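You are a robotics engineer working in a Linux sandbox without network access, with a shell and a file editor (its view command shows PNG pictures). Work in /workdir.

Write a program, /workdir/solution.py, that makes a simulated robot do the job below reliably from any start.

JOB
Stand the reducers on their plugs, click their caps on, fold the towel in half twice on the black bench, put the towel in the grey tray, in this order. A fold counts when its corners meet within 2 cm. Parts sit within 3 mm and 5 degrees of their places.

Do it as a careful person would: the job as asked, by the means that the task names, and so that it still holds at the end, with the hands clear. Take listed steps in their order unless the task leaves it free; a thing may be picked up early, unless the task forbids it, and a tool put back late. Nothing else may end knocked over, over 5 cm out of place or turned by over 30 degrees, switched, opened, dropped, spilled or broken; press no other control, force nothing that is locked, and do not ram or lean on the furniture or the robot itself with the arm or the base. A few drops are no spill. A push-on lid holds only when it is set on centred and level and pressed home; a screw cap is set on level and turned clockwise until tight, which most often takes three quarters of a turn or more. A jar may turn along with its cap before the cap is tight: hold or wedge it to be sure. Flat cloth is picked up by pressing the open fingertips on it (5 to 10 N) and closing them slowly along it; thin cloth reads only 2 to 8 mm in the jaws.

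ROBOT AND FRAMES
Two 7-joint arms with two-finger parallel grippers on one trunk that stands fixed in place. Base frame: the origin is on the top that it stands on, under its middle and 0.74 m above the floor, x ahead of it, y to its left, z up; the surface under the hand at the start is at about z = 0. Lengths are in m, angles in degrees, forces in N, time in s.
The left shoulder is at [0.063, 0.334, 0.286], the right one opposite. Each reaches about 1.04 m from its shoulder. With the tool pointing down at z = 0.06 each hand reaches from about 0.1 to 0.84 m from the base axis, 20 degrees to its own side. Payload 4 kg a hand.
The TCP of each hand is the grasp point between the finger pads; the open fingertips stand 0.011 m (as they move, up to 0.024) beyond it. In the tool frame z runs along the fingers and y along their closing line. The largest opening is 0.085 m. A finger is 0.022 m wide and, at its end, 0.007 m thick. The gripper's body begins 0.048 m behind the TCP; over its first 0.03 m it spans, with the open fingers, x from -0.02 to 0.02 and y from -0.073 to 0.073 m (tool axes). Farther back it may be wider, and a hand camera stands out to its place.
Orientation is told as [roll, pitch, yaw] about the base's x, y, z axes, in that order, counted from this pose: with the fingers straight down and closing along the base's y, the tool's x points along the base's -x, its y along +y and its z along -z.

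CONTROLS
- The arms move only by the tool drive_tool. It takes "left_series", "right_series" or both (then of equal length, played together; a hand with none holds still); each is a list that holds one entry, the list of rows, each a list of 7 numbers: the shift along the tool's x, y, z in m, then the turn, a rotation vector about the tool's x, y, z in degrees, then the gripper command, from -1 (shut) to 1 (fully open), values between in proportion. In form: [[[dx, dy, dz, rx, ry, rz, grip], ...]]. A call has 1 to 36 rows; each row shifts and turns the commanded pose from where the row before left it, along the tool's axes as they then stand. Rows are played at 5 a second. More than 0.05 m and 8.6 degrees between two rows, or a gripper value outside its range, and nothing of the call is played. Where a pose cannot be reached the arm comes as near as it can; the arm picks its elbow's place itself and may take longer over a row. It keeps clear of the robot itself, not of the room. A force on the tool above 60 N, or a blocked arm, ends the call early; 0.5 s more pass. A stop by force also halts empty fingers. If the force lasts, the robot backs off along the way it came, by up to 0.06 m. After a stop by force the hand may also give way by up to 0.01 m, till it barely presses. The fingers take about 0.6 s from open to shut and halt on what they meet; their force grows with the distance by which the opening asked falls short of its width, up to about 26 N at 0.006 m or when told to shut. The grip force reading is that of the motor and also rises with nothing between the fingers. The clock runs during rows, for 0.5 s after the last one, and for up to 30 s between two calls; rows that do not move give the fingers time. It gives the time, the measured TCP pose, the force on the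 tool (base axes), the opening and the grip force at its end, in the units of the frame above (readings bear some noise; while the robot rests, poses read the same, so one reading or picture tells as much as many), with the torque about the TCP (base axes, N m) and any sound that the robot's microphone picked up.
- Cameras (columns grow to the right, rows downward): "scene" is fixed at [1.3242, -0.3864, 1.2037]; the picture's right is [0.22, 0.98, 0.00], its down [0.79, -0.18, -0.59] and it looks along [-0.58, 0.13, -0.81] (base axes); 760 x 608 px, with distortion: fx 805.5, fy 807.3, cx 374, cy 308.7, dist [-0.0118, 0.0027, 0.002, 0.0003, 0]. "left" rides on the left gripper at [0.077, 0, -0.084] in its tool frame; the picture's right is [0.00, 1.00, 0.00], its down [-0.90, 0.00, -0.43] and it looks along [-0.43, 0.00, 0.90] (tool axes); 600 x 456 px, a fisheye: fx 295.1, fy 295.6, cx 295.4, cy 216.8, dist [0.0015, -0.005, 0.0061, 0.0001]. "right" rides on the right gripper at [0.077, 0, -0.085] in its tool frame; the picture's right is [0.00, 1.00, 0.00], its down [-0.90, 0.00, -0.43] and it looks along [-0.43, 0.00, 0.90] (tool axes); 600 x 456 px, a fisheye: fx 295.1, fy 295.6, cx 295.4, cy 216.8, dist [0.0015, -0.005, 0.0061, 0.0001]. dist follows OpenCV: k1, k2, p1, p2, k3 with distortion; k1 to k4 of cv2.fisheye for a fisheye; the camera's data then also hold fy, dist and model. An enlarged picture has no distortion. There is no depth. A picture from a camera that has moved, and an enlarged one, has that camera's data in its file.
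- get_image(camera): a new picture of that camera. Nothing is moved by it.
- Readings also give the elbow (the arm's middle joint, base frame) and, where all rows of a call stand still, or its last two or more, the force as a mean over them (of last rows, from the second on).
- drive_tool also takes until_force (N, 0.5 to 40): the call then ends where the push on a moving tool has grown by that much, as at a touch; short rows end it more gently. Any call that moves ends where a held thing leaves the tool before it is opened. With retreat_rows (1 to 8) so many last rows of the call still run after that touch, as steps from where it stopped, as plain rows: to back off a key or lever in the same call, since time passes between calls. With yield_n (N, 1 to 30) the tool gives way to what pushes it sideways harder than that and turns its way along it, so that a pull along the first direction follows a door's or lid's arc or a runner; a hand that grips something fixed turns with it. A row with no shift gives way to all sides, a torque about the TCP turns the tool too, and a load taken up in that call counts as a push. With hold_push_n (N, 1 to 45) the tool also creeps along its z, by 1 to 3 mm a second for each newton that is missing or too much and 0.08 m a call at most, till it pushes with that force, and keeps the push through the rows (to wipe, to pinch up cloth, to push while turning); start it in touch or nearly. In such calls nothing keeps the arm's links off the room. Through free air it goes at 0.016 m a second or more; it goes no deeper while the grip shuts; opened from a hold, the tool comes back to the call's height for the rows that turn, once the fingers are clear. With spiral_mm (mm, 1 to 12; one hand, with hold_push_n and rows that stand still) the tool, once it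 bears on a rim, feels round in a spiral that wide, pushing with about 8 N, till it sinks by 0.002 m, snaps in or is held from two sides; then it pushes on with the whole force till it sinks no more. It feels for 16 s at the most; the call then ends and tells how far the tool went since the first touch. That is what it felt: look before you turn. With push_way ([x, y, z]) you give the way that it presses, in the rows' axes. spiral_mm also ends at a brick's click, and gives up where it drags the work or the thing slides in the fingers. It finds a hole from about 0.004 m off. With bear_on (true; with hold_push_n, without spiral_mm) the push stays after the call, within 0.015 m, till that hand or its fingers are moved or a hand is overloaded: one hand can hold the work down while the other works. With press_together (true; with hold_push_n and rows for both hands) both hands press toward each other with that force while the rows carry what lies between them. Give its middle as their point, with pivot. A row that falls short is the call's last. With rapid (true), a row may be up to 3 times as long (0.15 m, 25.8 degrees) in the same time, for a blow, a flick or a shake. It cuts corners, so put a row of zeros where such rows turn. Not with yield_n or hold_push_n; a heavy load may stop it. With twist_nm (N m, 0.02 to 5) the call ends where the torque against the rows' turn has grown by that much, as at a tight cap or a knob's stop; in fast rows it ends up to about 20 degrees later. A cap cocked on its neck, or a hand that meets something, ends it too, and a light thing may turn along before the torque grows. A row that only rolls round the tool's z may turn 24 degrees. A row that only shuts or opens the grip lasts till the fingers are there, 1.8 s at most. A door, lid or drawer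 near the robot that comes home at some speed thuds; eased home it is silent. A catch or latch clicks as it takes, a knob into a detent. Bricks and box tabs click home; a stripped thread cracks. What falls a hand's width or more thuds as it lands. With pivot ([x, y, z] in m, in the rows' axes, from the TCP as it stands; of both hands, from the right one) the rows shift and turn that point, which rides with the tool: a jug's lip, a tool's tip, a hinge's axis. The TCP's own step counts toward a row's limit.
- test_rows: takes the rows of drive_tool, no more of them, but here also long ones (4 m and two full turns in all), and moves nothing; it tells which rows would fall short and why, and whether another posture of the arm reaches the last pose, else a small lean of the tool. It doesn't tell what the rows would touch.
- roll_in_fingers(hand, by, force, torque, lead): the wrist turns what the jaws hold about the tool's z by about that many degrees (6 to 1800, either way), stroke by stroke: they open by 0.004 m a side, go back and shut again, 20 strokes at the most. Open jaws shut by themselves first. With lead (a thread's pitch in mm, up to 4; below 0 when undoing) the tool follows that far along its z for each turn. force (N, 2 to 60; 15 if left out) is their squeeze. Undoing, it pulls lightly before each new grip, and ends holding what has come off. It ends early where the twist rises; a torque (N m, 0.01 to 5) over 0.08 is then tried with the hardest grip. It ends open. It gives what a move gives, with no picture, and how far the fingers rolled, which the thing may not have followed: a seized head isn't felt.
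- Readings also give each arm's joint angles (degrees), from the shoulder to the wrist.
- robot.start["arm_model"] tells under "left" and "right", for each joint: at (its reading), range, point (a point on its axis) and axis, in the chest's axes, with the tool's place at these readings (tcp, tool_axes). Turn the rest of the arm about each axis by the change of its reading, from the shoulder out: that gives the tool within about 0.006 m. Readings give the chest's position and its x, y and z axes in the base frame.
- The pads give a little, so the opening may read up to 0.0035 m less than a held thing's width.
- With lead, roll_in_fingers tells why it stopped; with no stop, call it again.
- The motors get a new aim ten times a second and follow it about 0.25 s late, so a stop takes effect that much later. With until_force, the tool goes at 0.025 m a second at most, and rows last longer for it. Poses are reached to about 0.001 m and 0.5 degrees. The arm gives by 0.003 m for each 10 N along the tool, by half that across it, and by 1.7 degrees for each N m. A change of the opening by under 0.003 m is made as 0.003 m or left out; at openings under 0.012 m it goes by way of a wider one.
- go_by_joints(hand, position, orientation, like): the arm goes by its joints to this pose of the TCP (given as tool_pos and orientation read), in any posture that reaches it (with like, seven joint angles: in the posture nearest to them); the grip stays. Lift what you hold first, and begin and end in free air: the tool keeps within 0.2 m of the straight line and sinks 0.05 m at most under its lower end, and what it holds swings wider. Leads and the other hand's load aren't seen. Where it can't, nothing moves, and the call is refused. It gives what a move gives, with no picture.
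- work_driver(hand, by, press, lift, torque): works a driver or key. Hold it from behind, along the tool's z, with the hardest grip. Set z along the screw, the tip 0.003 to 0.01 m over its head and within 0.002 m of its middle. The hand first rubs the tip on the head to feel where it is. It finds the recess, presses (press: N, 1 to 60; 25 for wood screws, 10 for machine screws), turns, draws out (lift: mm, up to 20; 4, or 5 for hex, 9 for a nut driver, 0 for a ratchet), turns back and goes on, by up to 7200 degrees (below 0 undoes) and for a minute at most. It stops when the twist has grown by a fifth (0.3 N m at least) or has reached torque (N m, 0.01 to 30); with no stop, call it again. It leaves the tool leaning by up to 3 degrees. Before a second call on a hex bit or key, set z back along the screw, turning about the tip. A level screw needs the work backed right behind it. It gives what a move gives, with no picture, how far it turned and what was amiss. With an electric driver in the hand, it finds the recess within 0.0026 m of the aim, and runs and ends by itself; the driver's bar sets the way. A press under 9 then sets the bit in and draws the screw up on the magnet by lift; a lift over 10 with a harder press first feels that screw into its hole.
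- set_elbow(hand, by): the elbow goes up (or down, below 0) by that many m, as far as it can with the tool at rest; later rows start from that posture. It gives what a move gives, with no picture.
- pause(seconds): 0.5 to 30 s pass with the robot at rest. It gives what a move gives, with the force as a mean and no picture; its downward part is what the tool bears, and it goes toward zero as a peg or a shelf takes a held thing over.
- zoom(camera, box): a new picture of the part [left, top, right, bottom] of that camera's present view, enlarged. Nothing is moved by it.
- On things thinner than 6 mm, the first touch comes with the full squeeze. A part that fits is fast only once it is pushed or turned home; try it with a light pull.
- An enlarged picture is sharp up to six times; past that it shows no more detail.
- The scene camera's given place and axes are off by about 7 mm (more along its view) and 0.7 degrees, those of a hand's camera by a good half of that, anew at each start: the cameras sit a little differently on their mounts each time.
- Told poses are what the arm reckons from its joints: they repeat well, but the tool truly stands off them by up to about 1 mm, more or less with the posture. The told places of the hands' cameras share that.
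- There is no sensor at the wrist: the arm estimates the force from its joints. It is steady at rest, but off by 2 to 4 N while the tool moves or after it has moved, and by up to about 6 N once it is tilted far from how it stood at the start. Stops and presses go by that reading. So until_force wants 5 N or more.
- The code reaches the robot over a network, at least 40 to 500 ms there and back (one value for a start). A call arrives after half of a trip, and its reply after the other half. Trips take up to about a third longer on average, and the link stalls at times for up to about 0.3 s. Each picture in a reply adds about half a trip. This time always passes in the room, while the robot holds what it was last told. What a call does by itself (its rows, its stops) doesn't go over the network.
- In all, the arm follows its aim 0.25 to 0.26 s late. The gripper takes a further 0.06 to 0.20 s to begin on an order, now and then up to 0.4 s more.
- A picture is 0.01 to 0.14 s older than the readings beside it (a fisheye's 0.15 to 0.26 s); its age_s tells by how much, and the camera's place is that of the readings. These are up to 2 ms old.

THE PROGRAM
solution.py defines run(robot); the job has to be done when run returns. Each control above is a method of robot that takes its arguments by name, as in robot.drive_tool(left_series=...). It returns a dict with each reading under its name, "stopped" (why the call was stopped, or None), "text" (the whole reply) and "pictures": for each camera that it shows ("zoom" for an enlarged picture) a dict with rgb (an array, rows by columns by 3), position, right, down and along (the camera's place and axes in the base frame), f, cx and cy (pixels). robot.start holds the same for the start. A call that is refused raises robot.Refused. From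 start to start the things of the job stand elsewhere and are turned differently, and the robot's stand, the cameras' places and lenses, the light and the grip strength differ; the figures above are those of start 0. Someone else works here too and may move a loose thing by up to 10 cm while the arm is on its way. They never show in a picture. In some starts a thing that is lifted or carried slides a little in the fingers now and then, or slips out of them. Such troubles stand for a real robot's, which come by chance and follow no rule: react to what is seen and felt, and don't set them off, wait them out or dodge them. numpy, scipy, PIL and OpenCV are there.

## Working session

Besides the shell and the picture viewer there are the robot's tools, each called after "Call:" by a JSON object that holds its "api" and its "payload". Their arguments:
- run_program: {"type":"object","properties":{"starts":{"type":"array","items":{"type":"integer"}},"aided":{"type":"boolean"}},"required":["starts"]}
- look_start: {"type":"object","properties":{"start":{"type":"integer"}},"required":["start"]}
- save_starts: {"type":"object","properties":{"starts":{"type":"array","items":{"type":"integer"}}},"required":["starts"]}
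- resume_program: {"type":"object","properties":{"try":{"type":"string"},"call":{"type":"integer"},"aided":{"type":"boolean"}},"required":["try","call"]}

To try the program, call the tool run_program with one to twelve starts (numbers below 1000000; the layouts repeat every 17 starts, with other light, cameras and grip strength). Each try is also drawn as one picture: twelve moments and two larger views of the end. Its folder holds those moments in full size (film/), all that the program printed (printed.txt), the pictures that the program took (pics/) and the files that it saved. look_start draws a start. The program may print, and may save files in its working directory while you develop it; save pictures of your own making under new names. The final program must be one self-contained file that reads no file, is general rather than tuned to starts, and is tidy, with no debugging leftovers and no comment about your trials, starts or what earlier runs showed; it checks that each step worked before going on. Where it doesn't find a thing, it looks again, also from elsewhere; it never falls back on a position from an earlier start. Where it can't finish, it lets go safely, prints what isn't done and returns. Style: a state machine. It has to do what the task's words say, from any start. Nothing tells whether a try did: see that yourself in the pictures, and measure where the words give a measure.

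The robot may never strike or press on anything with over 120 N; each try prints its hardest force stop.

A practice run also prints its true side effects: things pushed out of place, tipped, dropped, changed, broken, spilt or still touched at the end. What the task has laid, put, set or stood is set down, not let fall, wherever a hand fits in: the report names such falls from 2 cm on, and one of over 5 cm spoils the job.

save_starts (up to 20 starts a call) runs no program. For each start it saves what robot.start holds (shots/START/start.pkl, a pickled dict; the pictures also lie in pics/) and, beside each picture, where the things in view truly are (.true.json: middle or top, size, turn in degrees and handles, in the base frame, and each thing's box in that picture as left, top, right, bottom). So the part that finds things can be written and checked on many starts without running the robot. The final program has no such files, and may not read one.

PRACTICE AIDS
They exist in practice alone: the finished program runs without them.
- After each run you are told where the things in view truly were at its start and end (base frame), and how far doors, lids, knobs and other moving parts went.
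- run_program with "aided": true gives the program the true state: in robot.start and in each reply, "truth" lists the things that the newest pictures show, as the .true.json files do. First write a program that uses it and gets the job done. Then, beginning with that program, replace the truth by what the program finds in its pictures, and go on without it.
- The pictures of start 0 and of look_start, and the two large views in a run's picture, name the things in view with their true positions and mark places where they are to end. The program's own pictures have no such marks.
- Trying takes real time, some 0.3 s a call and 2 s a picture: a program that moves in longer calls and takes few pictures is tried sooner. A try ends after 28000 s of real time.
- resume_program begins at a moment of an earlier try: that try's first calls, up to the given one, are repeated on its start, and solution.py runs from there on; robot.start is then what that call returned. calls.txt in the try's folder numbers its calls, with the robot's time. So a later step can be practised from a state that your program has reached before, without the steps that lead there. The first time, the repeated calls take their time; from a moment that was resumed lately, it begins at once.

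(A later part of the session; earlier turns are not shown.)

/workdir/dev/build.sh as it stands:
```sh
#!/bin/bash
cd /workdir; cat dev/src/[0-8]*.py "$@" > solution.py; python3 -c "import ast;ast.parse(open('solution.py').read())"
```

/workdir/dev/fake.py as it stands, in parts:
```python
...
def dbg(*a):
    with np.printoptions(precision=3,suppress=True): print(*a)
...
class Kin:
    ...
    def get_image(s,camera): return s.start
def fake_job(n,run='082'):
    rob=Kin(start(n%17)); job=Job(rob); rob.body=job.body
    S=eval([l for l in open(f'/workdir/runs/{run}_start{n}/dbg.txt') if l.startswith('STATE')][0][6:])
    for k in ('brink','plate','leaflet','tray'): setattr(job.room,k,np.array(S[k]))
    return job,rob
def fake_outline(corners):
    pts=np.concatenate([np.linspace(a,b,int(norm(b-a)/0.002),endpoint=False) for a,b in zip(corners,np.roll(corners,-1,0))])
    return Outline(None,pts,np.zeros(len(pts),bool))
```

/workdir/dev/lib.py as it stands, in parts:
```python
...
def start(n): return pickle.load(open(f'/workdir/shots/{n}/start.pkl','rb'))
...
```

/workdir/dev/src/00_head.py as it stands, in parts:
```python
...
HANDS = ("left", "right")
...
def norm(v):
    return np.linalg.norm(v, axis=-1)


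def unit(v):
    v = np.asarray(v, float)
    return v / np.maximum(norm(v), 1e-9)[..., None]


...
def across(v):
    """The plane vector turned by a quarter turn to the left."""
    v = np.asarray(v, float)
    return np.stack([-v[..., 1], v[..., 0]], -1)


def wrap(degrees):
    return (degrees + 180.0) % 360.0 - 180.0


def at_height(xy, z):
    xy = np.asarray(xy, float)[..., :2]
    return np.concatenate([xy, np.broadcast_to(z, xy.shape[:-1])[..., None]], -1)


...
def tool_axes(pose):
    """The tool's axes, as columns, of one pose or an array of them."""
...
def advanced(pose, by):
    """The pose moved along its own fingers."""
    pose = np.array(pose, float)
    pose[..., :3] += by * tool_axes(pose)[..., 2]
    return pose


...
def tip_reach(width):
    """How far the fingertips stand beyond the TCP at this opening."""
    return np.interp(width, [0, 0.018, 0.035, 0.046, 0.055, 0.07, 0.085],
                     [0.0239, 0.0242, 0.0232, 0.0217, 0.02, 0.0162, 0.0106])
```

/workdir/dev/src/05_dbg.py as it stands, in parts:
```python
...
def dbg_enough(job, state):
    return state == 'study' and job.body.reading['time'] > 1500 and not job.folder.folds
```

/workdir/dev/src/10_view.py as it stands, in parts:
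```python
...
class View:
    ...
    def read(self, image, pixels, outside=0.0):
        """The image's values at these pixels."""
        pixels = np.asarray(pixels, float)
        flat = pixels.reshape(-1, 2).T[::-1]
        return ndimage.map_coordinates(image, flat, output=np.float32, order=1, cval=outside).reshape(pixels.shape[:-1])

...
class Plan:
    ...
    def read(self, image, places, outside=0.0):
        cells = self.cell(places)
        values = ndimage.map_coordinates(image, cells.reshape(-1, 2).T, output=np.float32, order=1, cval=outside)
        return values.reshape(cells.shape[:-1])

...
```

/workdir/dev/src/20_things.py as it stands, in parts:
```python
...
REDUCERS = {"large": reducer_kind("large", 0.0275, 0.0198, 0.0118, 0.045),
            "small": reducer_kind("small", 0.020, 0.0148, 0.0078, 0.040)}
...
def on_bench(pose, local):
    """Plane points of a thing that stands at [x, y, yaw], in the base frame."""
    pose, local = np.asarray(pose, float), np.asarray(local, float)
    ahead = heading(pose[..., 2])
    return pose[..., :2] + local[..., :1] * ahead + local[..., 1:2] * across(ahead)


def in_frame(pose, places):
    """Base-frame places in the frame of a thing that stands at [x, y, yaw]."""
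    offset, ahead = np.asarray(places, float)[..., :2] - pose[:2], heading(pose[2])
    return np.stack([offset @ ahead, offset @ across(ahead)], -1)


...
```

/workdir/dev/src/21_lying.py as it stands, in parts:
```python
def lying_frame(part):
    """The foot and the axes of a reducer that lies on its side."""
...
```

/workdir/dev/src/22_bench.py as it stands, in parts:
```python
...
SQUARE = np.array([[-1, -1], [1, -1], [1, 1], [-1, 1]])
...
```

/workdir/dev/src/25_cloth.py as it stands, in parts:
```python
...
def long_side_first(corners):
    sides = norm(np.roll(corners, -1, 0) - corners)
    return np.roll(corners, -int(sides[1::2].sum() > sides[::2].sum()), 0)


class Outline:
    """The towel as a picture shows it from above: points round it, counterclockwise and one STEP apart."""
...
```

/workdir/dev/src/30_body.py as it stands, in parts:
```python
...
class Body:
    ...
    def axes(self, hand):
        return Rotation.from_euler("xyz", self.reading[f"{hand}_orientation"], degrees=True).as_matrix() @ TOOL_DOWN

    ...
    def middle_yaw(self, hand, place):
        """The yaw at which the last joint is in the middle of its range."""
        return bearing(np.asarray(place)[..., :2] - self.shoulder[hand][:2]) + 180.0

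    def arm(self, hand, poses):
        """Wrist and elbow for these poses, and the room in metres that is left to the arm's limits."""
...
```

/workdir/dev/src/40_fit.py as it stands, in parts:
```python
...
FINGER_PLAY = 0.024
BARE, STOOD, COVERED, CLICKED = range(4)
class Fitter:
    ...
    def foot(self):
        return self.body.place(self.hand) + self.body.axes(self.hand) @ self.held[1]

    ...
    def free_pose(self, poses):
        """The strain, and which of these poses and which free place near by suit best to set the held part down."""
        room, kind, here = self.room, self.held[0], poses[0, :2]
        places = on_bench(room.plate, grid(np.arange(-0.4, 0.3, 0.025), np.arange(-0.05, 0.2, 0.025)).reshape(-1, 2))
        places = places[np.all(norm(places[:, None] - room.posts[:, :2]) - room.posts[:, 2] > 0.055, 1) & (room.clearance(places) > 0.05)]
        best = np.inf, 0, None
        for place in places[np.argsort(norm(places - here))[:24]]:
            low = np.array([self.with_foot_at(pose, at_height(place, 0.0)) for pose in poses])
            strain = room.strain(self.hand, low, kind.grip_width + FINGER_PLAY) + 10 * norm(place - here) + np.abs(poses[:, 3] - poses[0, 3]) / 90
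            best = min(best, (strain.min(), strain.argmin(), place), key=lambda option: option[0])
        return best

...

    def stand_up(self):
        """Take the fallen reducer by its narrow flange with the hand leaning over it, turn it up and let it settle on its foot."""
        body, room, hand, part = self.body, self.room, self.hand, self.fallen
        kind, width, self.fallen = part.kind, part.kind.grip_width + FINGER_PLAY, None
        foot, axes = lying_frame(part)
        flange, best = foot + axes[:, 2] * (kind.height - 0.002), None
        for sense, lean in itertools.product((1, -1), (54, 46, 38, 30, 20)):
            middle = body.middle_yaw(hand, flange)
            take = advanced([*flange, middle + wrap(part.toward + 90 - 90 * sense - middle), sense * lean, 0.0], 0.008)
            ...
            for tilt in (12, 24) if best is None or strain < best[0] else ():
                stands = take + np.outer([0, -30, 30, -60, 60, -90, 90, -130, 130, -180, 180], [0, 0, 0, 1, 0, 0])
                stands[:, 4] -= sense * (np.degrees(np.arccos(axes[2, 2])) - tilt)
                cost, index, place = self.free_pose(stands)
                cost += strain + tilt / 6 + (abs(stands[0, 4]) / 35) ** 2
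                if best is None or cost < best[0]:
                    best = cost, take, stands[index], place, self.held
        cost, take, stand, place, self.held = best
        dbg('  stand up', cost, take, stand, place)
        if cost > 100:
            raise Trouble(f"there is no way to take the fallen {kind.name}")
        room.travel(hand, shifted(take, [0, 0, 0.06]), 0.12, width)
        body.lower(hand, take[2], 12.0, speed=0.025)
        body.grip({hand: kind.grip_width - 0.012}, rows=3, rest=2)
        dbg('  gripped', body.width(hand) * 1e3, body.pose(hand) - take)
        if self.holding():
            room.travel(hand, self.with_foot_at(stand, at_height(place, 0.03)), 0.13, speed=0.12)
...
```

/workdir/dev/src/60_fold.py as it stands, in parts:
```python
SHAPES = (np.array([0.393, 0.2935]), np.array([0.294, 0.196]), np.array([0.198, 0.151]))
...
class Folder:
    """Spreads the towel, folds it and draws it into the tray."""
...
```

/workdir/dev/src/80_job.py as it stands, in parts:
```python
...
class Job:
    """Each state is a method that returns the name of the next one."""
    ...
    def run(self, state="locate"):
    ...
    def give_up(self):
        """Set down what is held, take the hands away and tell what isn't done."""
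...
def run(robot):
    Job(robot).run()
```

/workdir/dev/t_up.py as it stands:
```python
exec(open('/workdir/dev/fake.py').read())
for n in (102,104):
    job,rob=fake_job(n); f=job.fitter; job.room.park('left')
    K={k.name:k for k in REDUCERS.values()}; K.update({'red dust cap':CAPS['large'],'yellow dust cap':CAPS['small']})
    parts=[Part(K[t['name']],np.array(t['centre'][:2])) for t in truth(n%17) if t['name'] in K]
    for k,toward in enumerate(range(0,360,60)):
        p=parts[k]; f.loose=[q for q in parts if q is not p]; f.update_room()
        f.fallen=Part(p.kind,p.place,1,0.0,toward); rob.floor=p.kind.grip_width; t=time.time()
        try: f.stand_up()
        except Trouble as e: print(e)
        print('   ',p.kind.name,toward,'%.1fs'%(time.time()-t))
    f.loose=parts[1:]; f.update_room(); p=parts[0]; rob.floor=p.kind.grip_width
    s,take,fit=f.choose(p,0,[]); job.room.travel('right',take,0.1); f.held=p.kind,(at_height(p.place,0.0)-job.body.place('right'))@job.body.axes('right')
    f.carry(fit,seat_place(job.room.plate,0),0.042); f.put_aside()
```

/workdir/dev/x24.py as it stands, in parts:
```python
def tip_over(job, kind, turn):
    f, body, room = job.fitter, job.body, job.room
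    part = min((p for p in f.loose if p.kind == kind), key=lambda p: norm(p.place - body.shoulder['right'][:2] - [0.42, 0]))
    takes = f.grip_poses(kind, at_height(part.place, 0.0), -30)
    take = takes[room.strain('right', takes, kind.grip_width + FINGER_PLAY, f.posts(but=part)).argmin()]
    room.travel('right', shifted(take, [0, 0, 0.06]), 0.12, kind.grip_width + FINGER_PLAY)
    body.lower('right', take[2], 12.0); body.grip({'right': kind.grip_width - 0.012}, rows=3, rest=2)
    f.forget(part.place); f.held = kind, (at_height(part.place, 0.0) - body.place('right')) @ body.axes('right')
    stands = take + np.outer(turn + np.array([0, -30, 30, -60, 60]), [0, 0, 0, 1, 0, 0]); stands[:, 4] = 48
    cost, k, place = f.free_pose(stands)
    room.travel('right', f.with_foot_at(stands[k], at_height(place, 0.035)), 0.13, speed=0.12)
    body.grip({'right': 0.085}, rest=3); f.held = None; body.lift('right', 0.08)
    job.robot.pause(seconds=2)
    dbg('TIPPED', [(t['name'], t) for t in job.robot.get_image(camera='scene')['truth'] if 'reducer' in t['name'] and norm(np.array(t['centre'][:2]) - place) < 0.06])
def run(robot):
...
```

```bash
cd /workdir; python3 - <<'EOF'
p='dev/src/40_fit.py'; s=open(p).read()
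a=s.index('    def stand_up(self):')
b=s.index("        dbg('  stand up'")
new='''    def fallen_grips(self, part, leans):
        """Poses at which the fingers hold a fallen reducer's narrow flange, leaning over it by so much, with their senses."""
        kind, (foot, axes) = part.kind, lying_frame(part)
        flange = foot + axes[:, 2] * (kind.height - 0.002)
        middle = self.body.middle_yaw(self.hand, flange)
        for sense, lean in itertools.product((1, -1), leans):
            take = advanced([*flange, middle + wrap(part.toward + 90 - 90 * sense - middle), sense * lean, 0.0], 0.008)
            take[2] = max(take[2], part.level + 0.004 + 0.011 * np.sin(np.radians(abs(lean))))
            yield advanced(take, -tip_reach(kind.grip_width)), sense

    def plan_righting(self, part):
        """The strain, the grip, the pose and the place at which to set a fallen reducer down, and its foot in the hand.

        Where the arm can't lean over it far enough to turn it up, it is only turned round toward the arm.
        """
        kind, (foot, axes), best = part.kind, lying_frame(part), (np.inf,)
        yawed = np.outer([0, -30, 30, -60, 60, -90, 90, -130, 130, -180, 180], [0, 0, 0, 1, 0, 0])
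        options = [(take, take - [0, 0, 0, 0, sense * (np.degrees(np.arccos(axes[2, 2])) - tilt), 0] + yawed, foot, tilt / 6 + abs(abs(take[4]) - 46) / 8)
                   for take, sense in self.fallen_grips(part, (54, 46, 38, 30, 20)) for tilt in (12, 24)]
        for take, sense in self.fallen_grips(part, (0, -12, -24, -36)):
            turn = wrap(self.body.middle_yaw(self.hand, take) - part.toward)
            ends = np.concatenate([take + [0, 0, 0, turn + whole, 0, 0] + yawed[:7] for whole in (0, -360, 360)])
            options.append((take, ends, at_height(part.place, part.level), 40 + abs(take[4]) / 4))
        for take, ends, base, cost in options:
            cost += self.room.strain(self.hand, take, kind.grip_width + FINGER_PLAY) + (ends[0, 4] / 35) ** 2
            if cost < best[0]:
                self.held = kind, (base - take[:3]) @ tool_axes(take)
                strain, index, place = self.free_pose(ends)
                best = min(best, (cost + strain, take, ends[index], place, self.held), key=lambda plan: plan[0])
        return best

    def stand_up(self):
        """Take the fallen reducer by its narrow flange, turn it up and let it settle on its foot."""
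        body, room, hand, part = self.body, self.room, self.hand, self.fallen
        kind, width, self.fallen = part.kind, part.kind.grip_width + FINGER_PLAY, None
        cost, take, stand, place, self.held = self.plan_righting(part)
'''
s=s[:a]+new+s[b:]
open(p,'w').write(s)
EOF
sed -i 's/^    f.loose=parts\[1:\].*$/    continue/; /s,take,fit=f.choose/d; /f.carry(fit/d' dev/t_up.py; cat dev/lib.py; ./dev/build.sh; time python3 dev/t_up.py 2>&1 | tail -50
```

```text
import glob,os,pickle,json,time,sys
from PIL import Image
for _f in sorted(glob.glob('/workdir/dev/src/*.py')): exec(compile(open(_f).read(),_f,'exec'))
def start(n): return pickle.load(open(f'/workdir/shots/{n}/start.pkl','rb'))
def truth(n):
    T=[]
    for c in ('scene','right','left'):
        for t in json.load(open(f'/workdir/shots/{n}/pics/000_{c}.true.json'))['things']:
            if not any(u['name']==t['name'] and u.get('centre')==t.get('centre') for u in T): T.append(t)
    return T
def sview(s,c):
    tool=None if c=='scene' else (np.array(s[c+'_tool_pos']),Rotation.from_euler('xyz',s[c+'_orientation'],degrees=True).as_matrix()@TOOL_DOWN,s[c+'_width'])
    return View(s['pictures'][c],c,tool)
def loadpic(path):
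    d = json.load(open(path[:-4] + '.json')); d['rgb'] = np.array(Image.open(path).convert('RGB')); return d
CAMAX=np.array([[0,1,0],[-.903,0,-.43],[-.43,0,.903]])
def fview(path,width=0.085,mount=None):
    p=loadpic(path); c=path[:-4].split('_')[-1]; tool=None
    if c in HANDS:
        M=np.array([p['right'],p['down'],p['along']]); R=M.T@CAMAX; tool=(np.array(p['position'])-R@[.077,0,-.0845],R,width)
    v=View(p,c,tool)
    return v.mount(mount) if mount is not None else v
def sheet(ims,cols,out='/workdir/view/t.png',scale=1):
    ims=[np.dstack([i]*3) if i.ndim==2 else i for i in ims]
    h=max(i.shape[0] for i in ims); w=max(i.shape[1] for i in ims); rows=(len(ims)+cols-1)//cols
    W=np.zeros((rows*h,cols*w,3),np.uint8)
    for k,i in enumerate(ims): W[k//cols*h:k//cols*h+i.shape[0],k%cols*w:k%cols*w+i.shape[1]]=np.clip(i,0,255)
    if scale!=1: W=cv2.resize(W,None,fx=scale,fy=scale,interpolation=cv2.INTER_AREA)
    Image.fromarray(W).save(out)
  parked left [34.5, 40.8, -0.6, 46.0, 0.4, 93.1, np.float64(0.4251036460011335)]
  stand up 161.11418101407847 [  0.822  -0.401   0.034 180.     12.      0.   ] [  0.822  -0.401   0.034 265.056  12.      0.   ] [ 0.779 -0.354]
there is no way to take the fallen large reducer
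    large reducer 0 2.2s
  stand up 42.81374170840829 [  0.728  -0.211   0.034 240.      0.      0.   ] [  0.728  -0.211   0.034 280.591   0.      0.   ] [ 0.673 -0.212]
  gripped 39.6 [ 0. -0.  0. -0.  0.  0.]
down 3.0000000000000027 [0. 0. 7.]
    large reducer 60 1.6s
  stand up 4.810266408020673 [  0.372  -0.227   0.03  120.     46.      0.   ] [  0.372  -0.227   0.03  120.    -42.389   0.   ] [ 0.373 -0.228]
  gripped 39.6 [ 0.  0.  0.  0. -0.  0.]
down 3.0000000000000027 [0. 0. 7.]
    large reducer 120 0.3s
  stand up 13.373471985652493 [  0.655  -0.306   0.028 180.     46.      0.   ] [  0.655  -0.306   0.028 180.    -40.      0.   ] [ 0.461 -0.211]
  gripped 29.6 [0. 0. 0. 0. 0. 0.]
down 3.0000000000000027 [0. 0. 7.]
    small reducer 180 0.5s
  stand up 12.819026473974166 [  0.798  -0.309   0.029  60.    -38.      0.   ] [  0.798  -0.309   0.029 150.     48.      0.   ] [ 0.779 -0.318]
  gripped 29.6 [ 0.  0. -0.  0. -0.  0.]
down 3.0000000000000027 [0. 0. 7.]
    small reducer 240 1.6s
  stand up 5.34946102748497 [  0.534   0.004   0.028 300.     46.      0.   ] [  0.534   0.004   0.028 270.    -40.      0.   ] [ 0.498 -0.034]
  gripped 29.6 [ 0.  0.  0.  0. -0. -0.]
down 2.9999999999999956 [0. 0. 7.]
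    small reducer 300 0.3s
  parked left [46.9, 25.5, -3.0, 82.0, 1.4, 72.6, np.float64(-0.4000537023102595)]
  stand up 10.95210786926626 [  0.457  -0.819   0.033 180.    -20.      0.   ] [  0.457  -0.819   0.033 180.     68.389   0.   ] [ 0.425 -0.825]
  gripped 39.6 [ 0.  0.  0.  0.  0. -0.]
down 3.0000000000000027 [0. 0. 7.]
    large reducer 0 1.2s
  stand up 13.956887362838339 [  0.432  -0.644   0.033 240.    -20.      0.   ] [  0.432  -0.644   0.033 240.     68.389   0.   ] [ 0.426 -0.65 ]
  gripped 39.6 [0. 0. 0. 0. 0. 0.]
down 3.0000000000000027 [0. 0. 7.]
    large reducer 60 1.2s
  stand up 5.968865466369745 [  0.494  -0.599   0.03  120.     46.      0.   ] [  0.494  -0.599   0.03  120.    -42.389   0.   ] [ 0.377 -0.475]
  gripped 39.6 [ 0.  0.  0.  0. -0.  0.]
down 3.0000000000000027 [0. 0. 7.]
    large reducer 120 0.5s
  stand up 9.102881963519682 [  0.489  -0.716   0.029 180.     38.      0.   ] [  0.489  -0.716   0.029 180.    -48.      0.   ] [ 0.402 -0.45 ]
  gripped 29.6 [ 0.  0. -0.  0.  0.  0.]
down 3.0000000000000027 [0. 0. 7.]
    small reducer 180 1.0s
  stand up 7.837719018517756 [  0.267  -0.893   0.03   60.    -30.      0.   ] [ 0.267 -0.893  0.03  60.    56.     0.   ] [ 0.275 -0.899]
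  gripped 29.6 [ 0.  0.  0. -0.  0. -0.]
down 3.0000000000000027 [0. 0. 7.]
    small reducer 240 0.9s
  stand up 6.507473605283447 [  0.482  -0.377   0.029 120.    -38.      0.   ] [  0.482  -0.377   0.029 120.     48.      0.   ] [ 0.428 -0.375]
  gripped 29.6 [ 0.  0. -0.  0. -0.  0.]
down 3.0000000000000027 [0. 0. 7.]
    small reducer 300 0.7s
real	0m13.142s
user	0m12.655s
sys	0m0.269s
```

```bash
cd /workdir; python3 - <<'EOF'
p='dev/src/40_fit.py'; s=open(p).read()
s=s.replace("for place in places[np.argsort(norm(places - here))[:24]]:","places = places[np.argsort(norm(places - here))]\n        for place in [*places[:14], *places[14:100:7]]:")
open(p,'w').write(s)
EOF
cat > dev/t_smoke.py <<'EOF'
exec(open('/workdir/dev/fake.py').read())
import traceback
def dbg(*a):
    if str(a[0]).startswith(('==','TROUBLE','  lay','  fold','  stow','  shape')):
        with np.printoptions(precision=3,suppress=True): print(*a[:6])
def dbg_trouble(job,state,t): print('TROUBLE',state,repr(t), '' if isinstance(t,Trouble) else traceback.format_exc())
def dbg_enough(*a): return False
def ccw(c): return c if cv2.contourArea(np.float32(c),oriented=True)>0 else c[::-1]
for n in map(int,sys.argv[1:]):
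    job,rob=fake_job(n); rob.floor=0.004; job.stage='towel'; f=job.folder=Folder(job.body,job.room); job.measure_tray=lambda:None
    job.room.posts=np.zeros((0,4)); job.fitter.seats=[CLICKED]*6
    st={'k':0,'bad':1}
    def find(view,level=0):
        e=f.expected
        if len(e)!=4: return st['last']
        c=ccw(np.array(e))
        if f.folds==2 and np.abs(in_frame(job.room.tray,c.mean(0))).max()<0.01:
            c=ccw(on_bench(job.room.tray,SQUARE*SHAPES[2]/2))
        else:
            sides=norm(np.roll(c,-1,0)-c); c=long_side_first(c); u=unit(c[1]-c[0]); half=SHAPES[f.folds]/2*(0.7 if st['k']<2 else 1)
            if f.folds==2 and st['bad']: half=half*[1,1.25]; 
            c=ccw(c.mean(0)+(SQUARE*half)@np.array([u,across(u)]))
        st['last']=fake_outline(c); return st['last']
    Outline.find=staticmethod(find); f.check_unmoved=lambda *a:None
    ol=f.lay
    def lay(*a): st['k']+=1; ol(*a)
    f.lay=lay
    ou=job.unfold
    def unf(): st['bad']=0; return ou()
    job.unfold=unf
    t=time.time(); job.run('study'); print(n,'time',time.time()-t,rob.r['time'])
    f.cloth.hands=list(HANDS); f.cloth.under_way=True; job.body.opening={h:0.0 for h in HANDS}; job.give_up()
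EOF
time python3 dev/t_smoke.py 102 2>&1 | cut -c1-220 | tail -70
```

```text
== study 0 (0)
  shape 0 sides [-117.9   -88.05 -117.9   -88.05] skew 4.1627002567157234e-05
== lay_by_edge 13 (0)
  lay 2.9385863397398686 [ 0.546  0.029 44.994] 0.23743095244168788 True
== study 40 (3)
  shape 0 sides [-117.9   -88.05 -117.9   -88.05] skew 2.0814234114041597e-05
== lay_by_edge 48 (3)
  lay 2.938473958795533 [ 0.546  0.029 44.994] 0.23743095244168788 True
== study 76 (5)
  shape 0 sides [-0. -0.  0. -0.] skew 9.910144538327614e-06
== smooth 84 (5)
== study 117 (5)
  shape 0 sides [-0. -0.  0. -0.] skew 9.910144538327614e-06
== fold 122 (5)
  fold [np.float64(7.201513595199767), np.float64(9.304919391830325)] [  0.329   0.004   0.024 134.994   0.      0.   ] [  0.521  -0.188   0.024 134.994   0.      0.   ]
  lay 6.324477216769237 [  0.418  -0.162 244.994] 0.2734999988859737 True
== study 150 (7)
  shape 1 sides [-0. -0. -0. -0.] skew 8.80927308877233e-06
== smooth 157 (7)
== study 171 (7)
  shape 1 sides [-0. -0. -0. -0.] skew 8.80927308877233e-06
== fold 174 (7)
  fold [np.float64(14.868199460537243)] [  0.485  -0.019   0.022 244.994   0.      0.   ] [ 0.414 -0.172  0.022 64.994  0.     0.   ]
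  lay 6.4002747957401755 [  0.45   -0.067 216.994] 0.16699999685606678 True
== study 219 (7)
  shape 2 sides [-0.   37.75 -0.   37.75] skew 3.421175198692339e-05
== unfold 227 (7)
== lay_by_diagonal 240 (7)
  lay 0.9029212708541038 [ 0.546 -0.013 44.994] 0.42 True
== lay_by_neighbour 274 (8)
== put_down 276 (8)
== study 278 (8)
  shape 0 sides [ 0. -0. -0. -0.] skew 4.955490634506177e-05
== smooth 284 (8)
== study 317 (8)
  shape 0 sides [ 0. -0. -0. -0.] skew 4.955490634506177e-05
== fold 320 (8)
  fold [np.float64(11.992477529909571), np.float64(27.507809111661345), np.float64(15.190219418578618)] [ 0.56   0.001  0.024 44.994  0.     0.   ] [  0.368  -0.191   0.024 224.994   0.      0.   ]
  lay 7.40644224881064 [  0.408  -0.151 244.994] 0.27349999925812196 True
== study 351 (10)
  shape 1 sides [0. 0. 0. 0.] skew -1.321391035480346e-05
== smooth 358 (10)
== study 372 (10)
  shape 1 sides [0. 0. 0. 0.] skew -1.321391035480346e-05
== fold 375 (10)
  fold [np.float64(15.009202829474663)] [  0.475  -0.008   0.022 244.994   0.      0.   ] [ 0.403 -0.161  0.022 64.994  0.     0.   ]
  lay 6.400274786852593 [  0.45   -0.067 216.994] 0.1670000015943848 True
== study 420 (10)
  shape 2 sides [-0. -0.  0.  0.] skew -1.5738365138906474e-05
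== smooth 428 (10)
== study 434 (10)
  shape 2 sides [-0. -0.  0.  0.] skew -1.5738365138906474e-05
== stow 437 (10)
  stow [np.float64(21.284963953045462), np.float64(22.074536669543598), np.float64(43.07467100657001)] left [  0.491  -0.146   0.026 179.664   0.      0.   ] [ 0.36   0.035  0.015 77.207] [0.146 0.216 0.016 4.5  ]
== study 464 (10)
  shape 2 sides [ 0. -0. -0.  0.] skew 1.0089810847935254e-05
== smooth 475 (11)
== study 481 (11)
  shape 2 sides [ 0. -0. -0.  0.] skew 1.0089810847935254e-05
== finish 486 (11)
Done: reducers stood, caps clicked on, towel folded twice and in the tray.
102 time 10.261637449264526 491.4999999999999
Not done: 1 towel to put in the tray.
real	0m11.070s
user	0m11.022s
sys	0m0.179s
```

```bash
cd /workdir; python3 - <<'EOF'
s=open('dev/x24.py').read()
a=s[:s.index("    dbg('TIPPED'")]
a+='''    dbg('TIPPED', place, [t for t in job.robot.get_image(camera='scene').get('truth', []) if 'reducer' in t['name'] and 'centre' in t and norm(np.array(t['centre'][:2]) - place) < 0.06])
def run(robot):
    job = Job(robot); h = int(robot.start['pictures']['scene']['rgb'].sum())
    todo = [(('large', 'small')[h % 2], (0, 70, -70)[h % 3])]
    choose, after, stand = job.choose, job.after_trouble, job.stand_up
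    def patched():
        if todo:
            size, turn = todo.pop(0); tip_over(job, REDUCERS[size], turn); return 'regain'
        if job.body.reading['time'] > 800: return skip()
        return choose()
    def skip():
        dbg('SKIPPED'); job.fitter.seats = [CLICKED] * 6; job.fitter.read_seats = lambda v: None; job.fitter.held = None
        return 'inspect'
    def patched_after(state, trouble):
        nxt = after(state, trouble)
        if job.stage == 'fitting' and (nxt == 'give_up' or state == 'search'): return skip()
        return nxt
    def patched_stand():
        p = job.fitter.fallen
        dbg('TRUE', [t for t in robot.get_image(camera='scene').get('truth', []) if 'reducer' in t['name'] and 'centre' in t and norm(np.array(t['centre'][:2]) - p.place) < 0.06])
        return stand()
    job.choose, job.after_trouble, job.stand_up = patched, patched_after, patched_stand
    job.run()
'''
open('dev/x25.py','w').write(a)
EOF
sed -i 's/> 1500 and/> 1650 and/' dev/src/05_dbg.py; ./dev/build.sh dev/x25.py; cat dev/summ.py
```

```text
import sys,glob,re,numpy as np
for R in sorted(glob.glob('/workdir/runs/%s_*'%sys.argv[1]),key=lambda r:int(r.split('start')[-1])):
    try: L=open(R+'/dbg.txt').read().split('\n')
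    except: continue
    print('#####',R.split('/')[-1]); out=''; on=False
    for l in L:
        if l.startswith('== study'): on=True
        if l.startswith('TROUBLE'): out+=' !!'+l[8:75].strip()+'!!'
        if not on: continue
        if l.startswith('== '):
            w=l.split()
            if w[1]=='study': print(out) if out.strip() else 0; out='%5s'%w[2]
            else: out+=' >'+w[1].replace('lay_by_','')
        elif '[survey]' in l:
            c=np.array([float(x) for x in re.findall(r'-?\d+\.\d+',l.split('sides')[0])]).reshape(4,3); s=np.linalg.norm(c-np.roll(c,-1,0),axis=1)*1e3
            out+=' z'+','.join('%.0f'%(z*1e3) for z in c[:,2])+' s'+','.join('%.0f'%v for v in s)
            if s.max()<60: out+=' MAX'+l.split('MAX')[1]
        elif l.startswith('  outline'): w=l.split(); out+=' #%s a%.2f'%(w[1],float(w[3]))+(' hid' if w[5]!='0' else '')
        elif l.startswith('  shape'):
            v=[float(x) for x in re.findall(r'-?\d+\.\d+',l)]
            if max(map(abs,v[:4]))<30: out+=' [%s: %s sk%.0f st%.0f bl %s]'%(l.split()[1],','.join('%.0f'%x for x in v[:4]),v[4],v[5],','.join('%.0f'%x for x in v[6:10]))
        elif l.startswith('  pinched'): out+=' p'+'/'.join('%.1f'%float(x) for x in re.findall(r'\d+\.\d+',l))
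    print(out)
    try: print(open(R+'/printed.txt').read()[-400:].strip()) if open(R+'/printed.txt').read().strip() else 0
    except: pass
```

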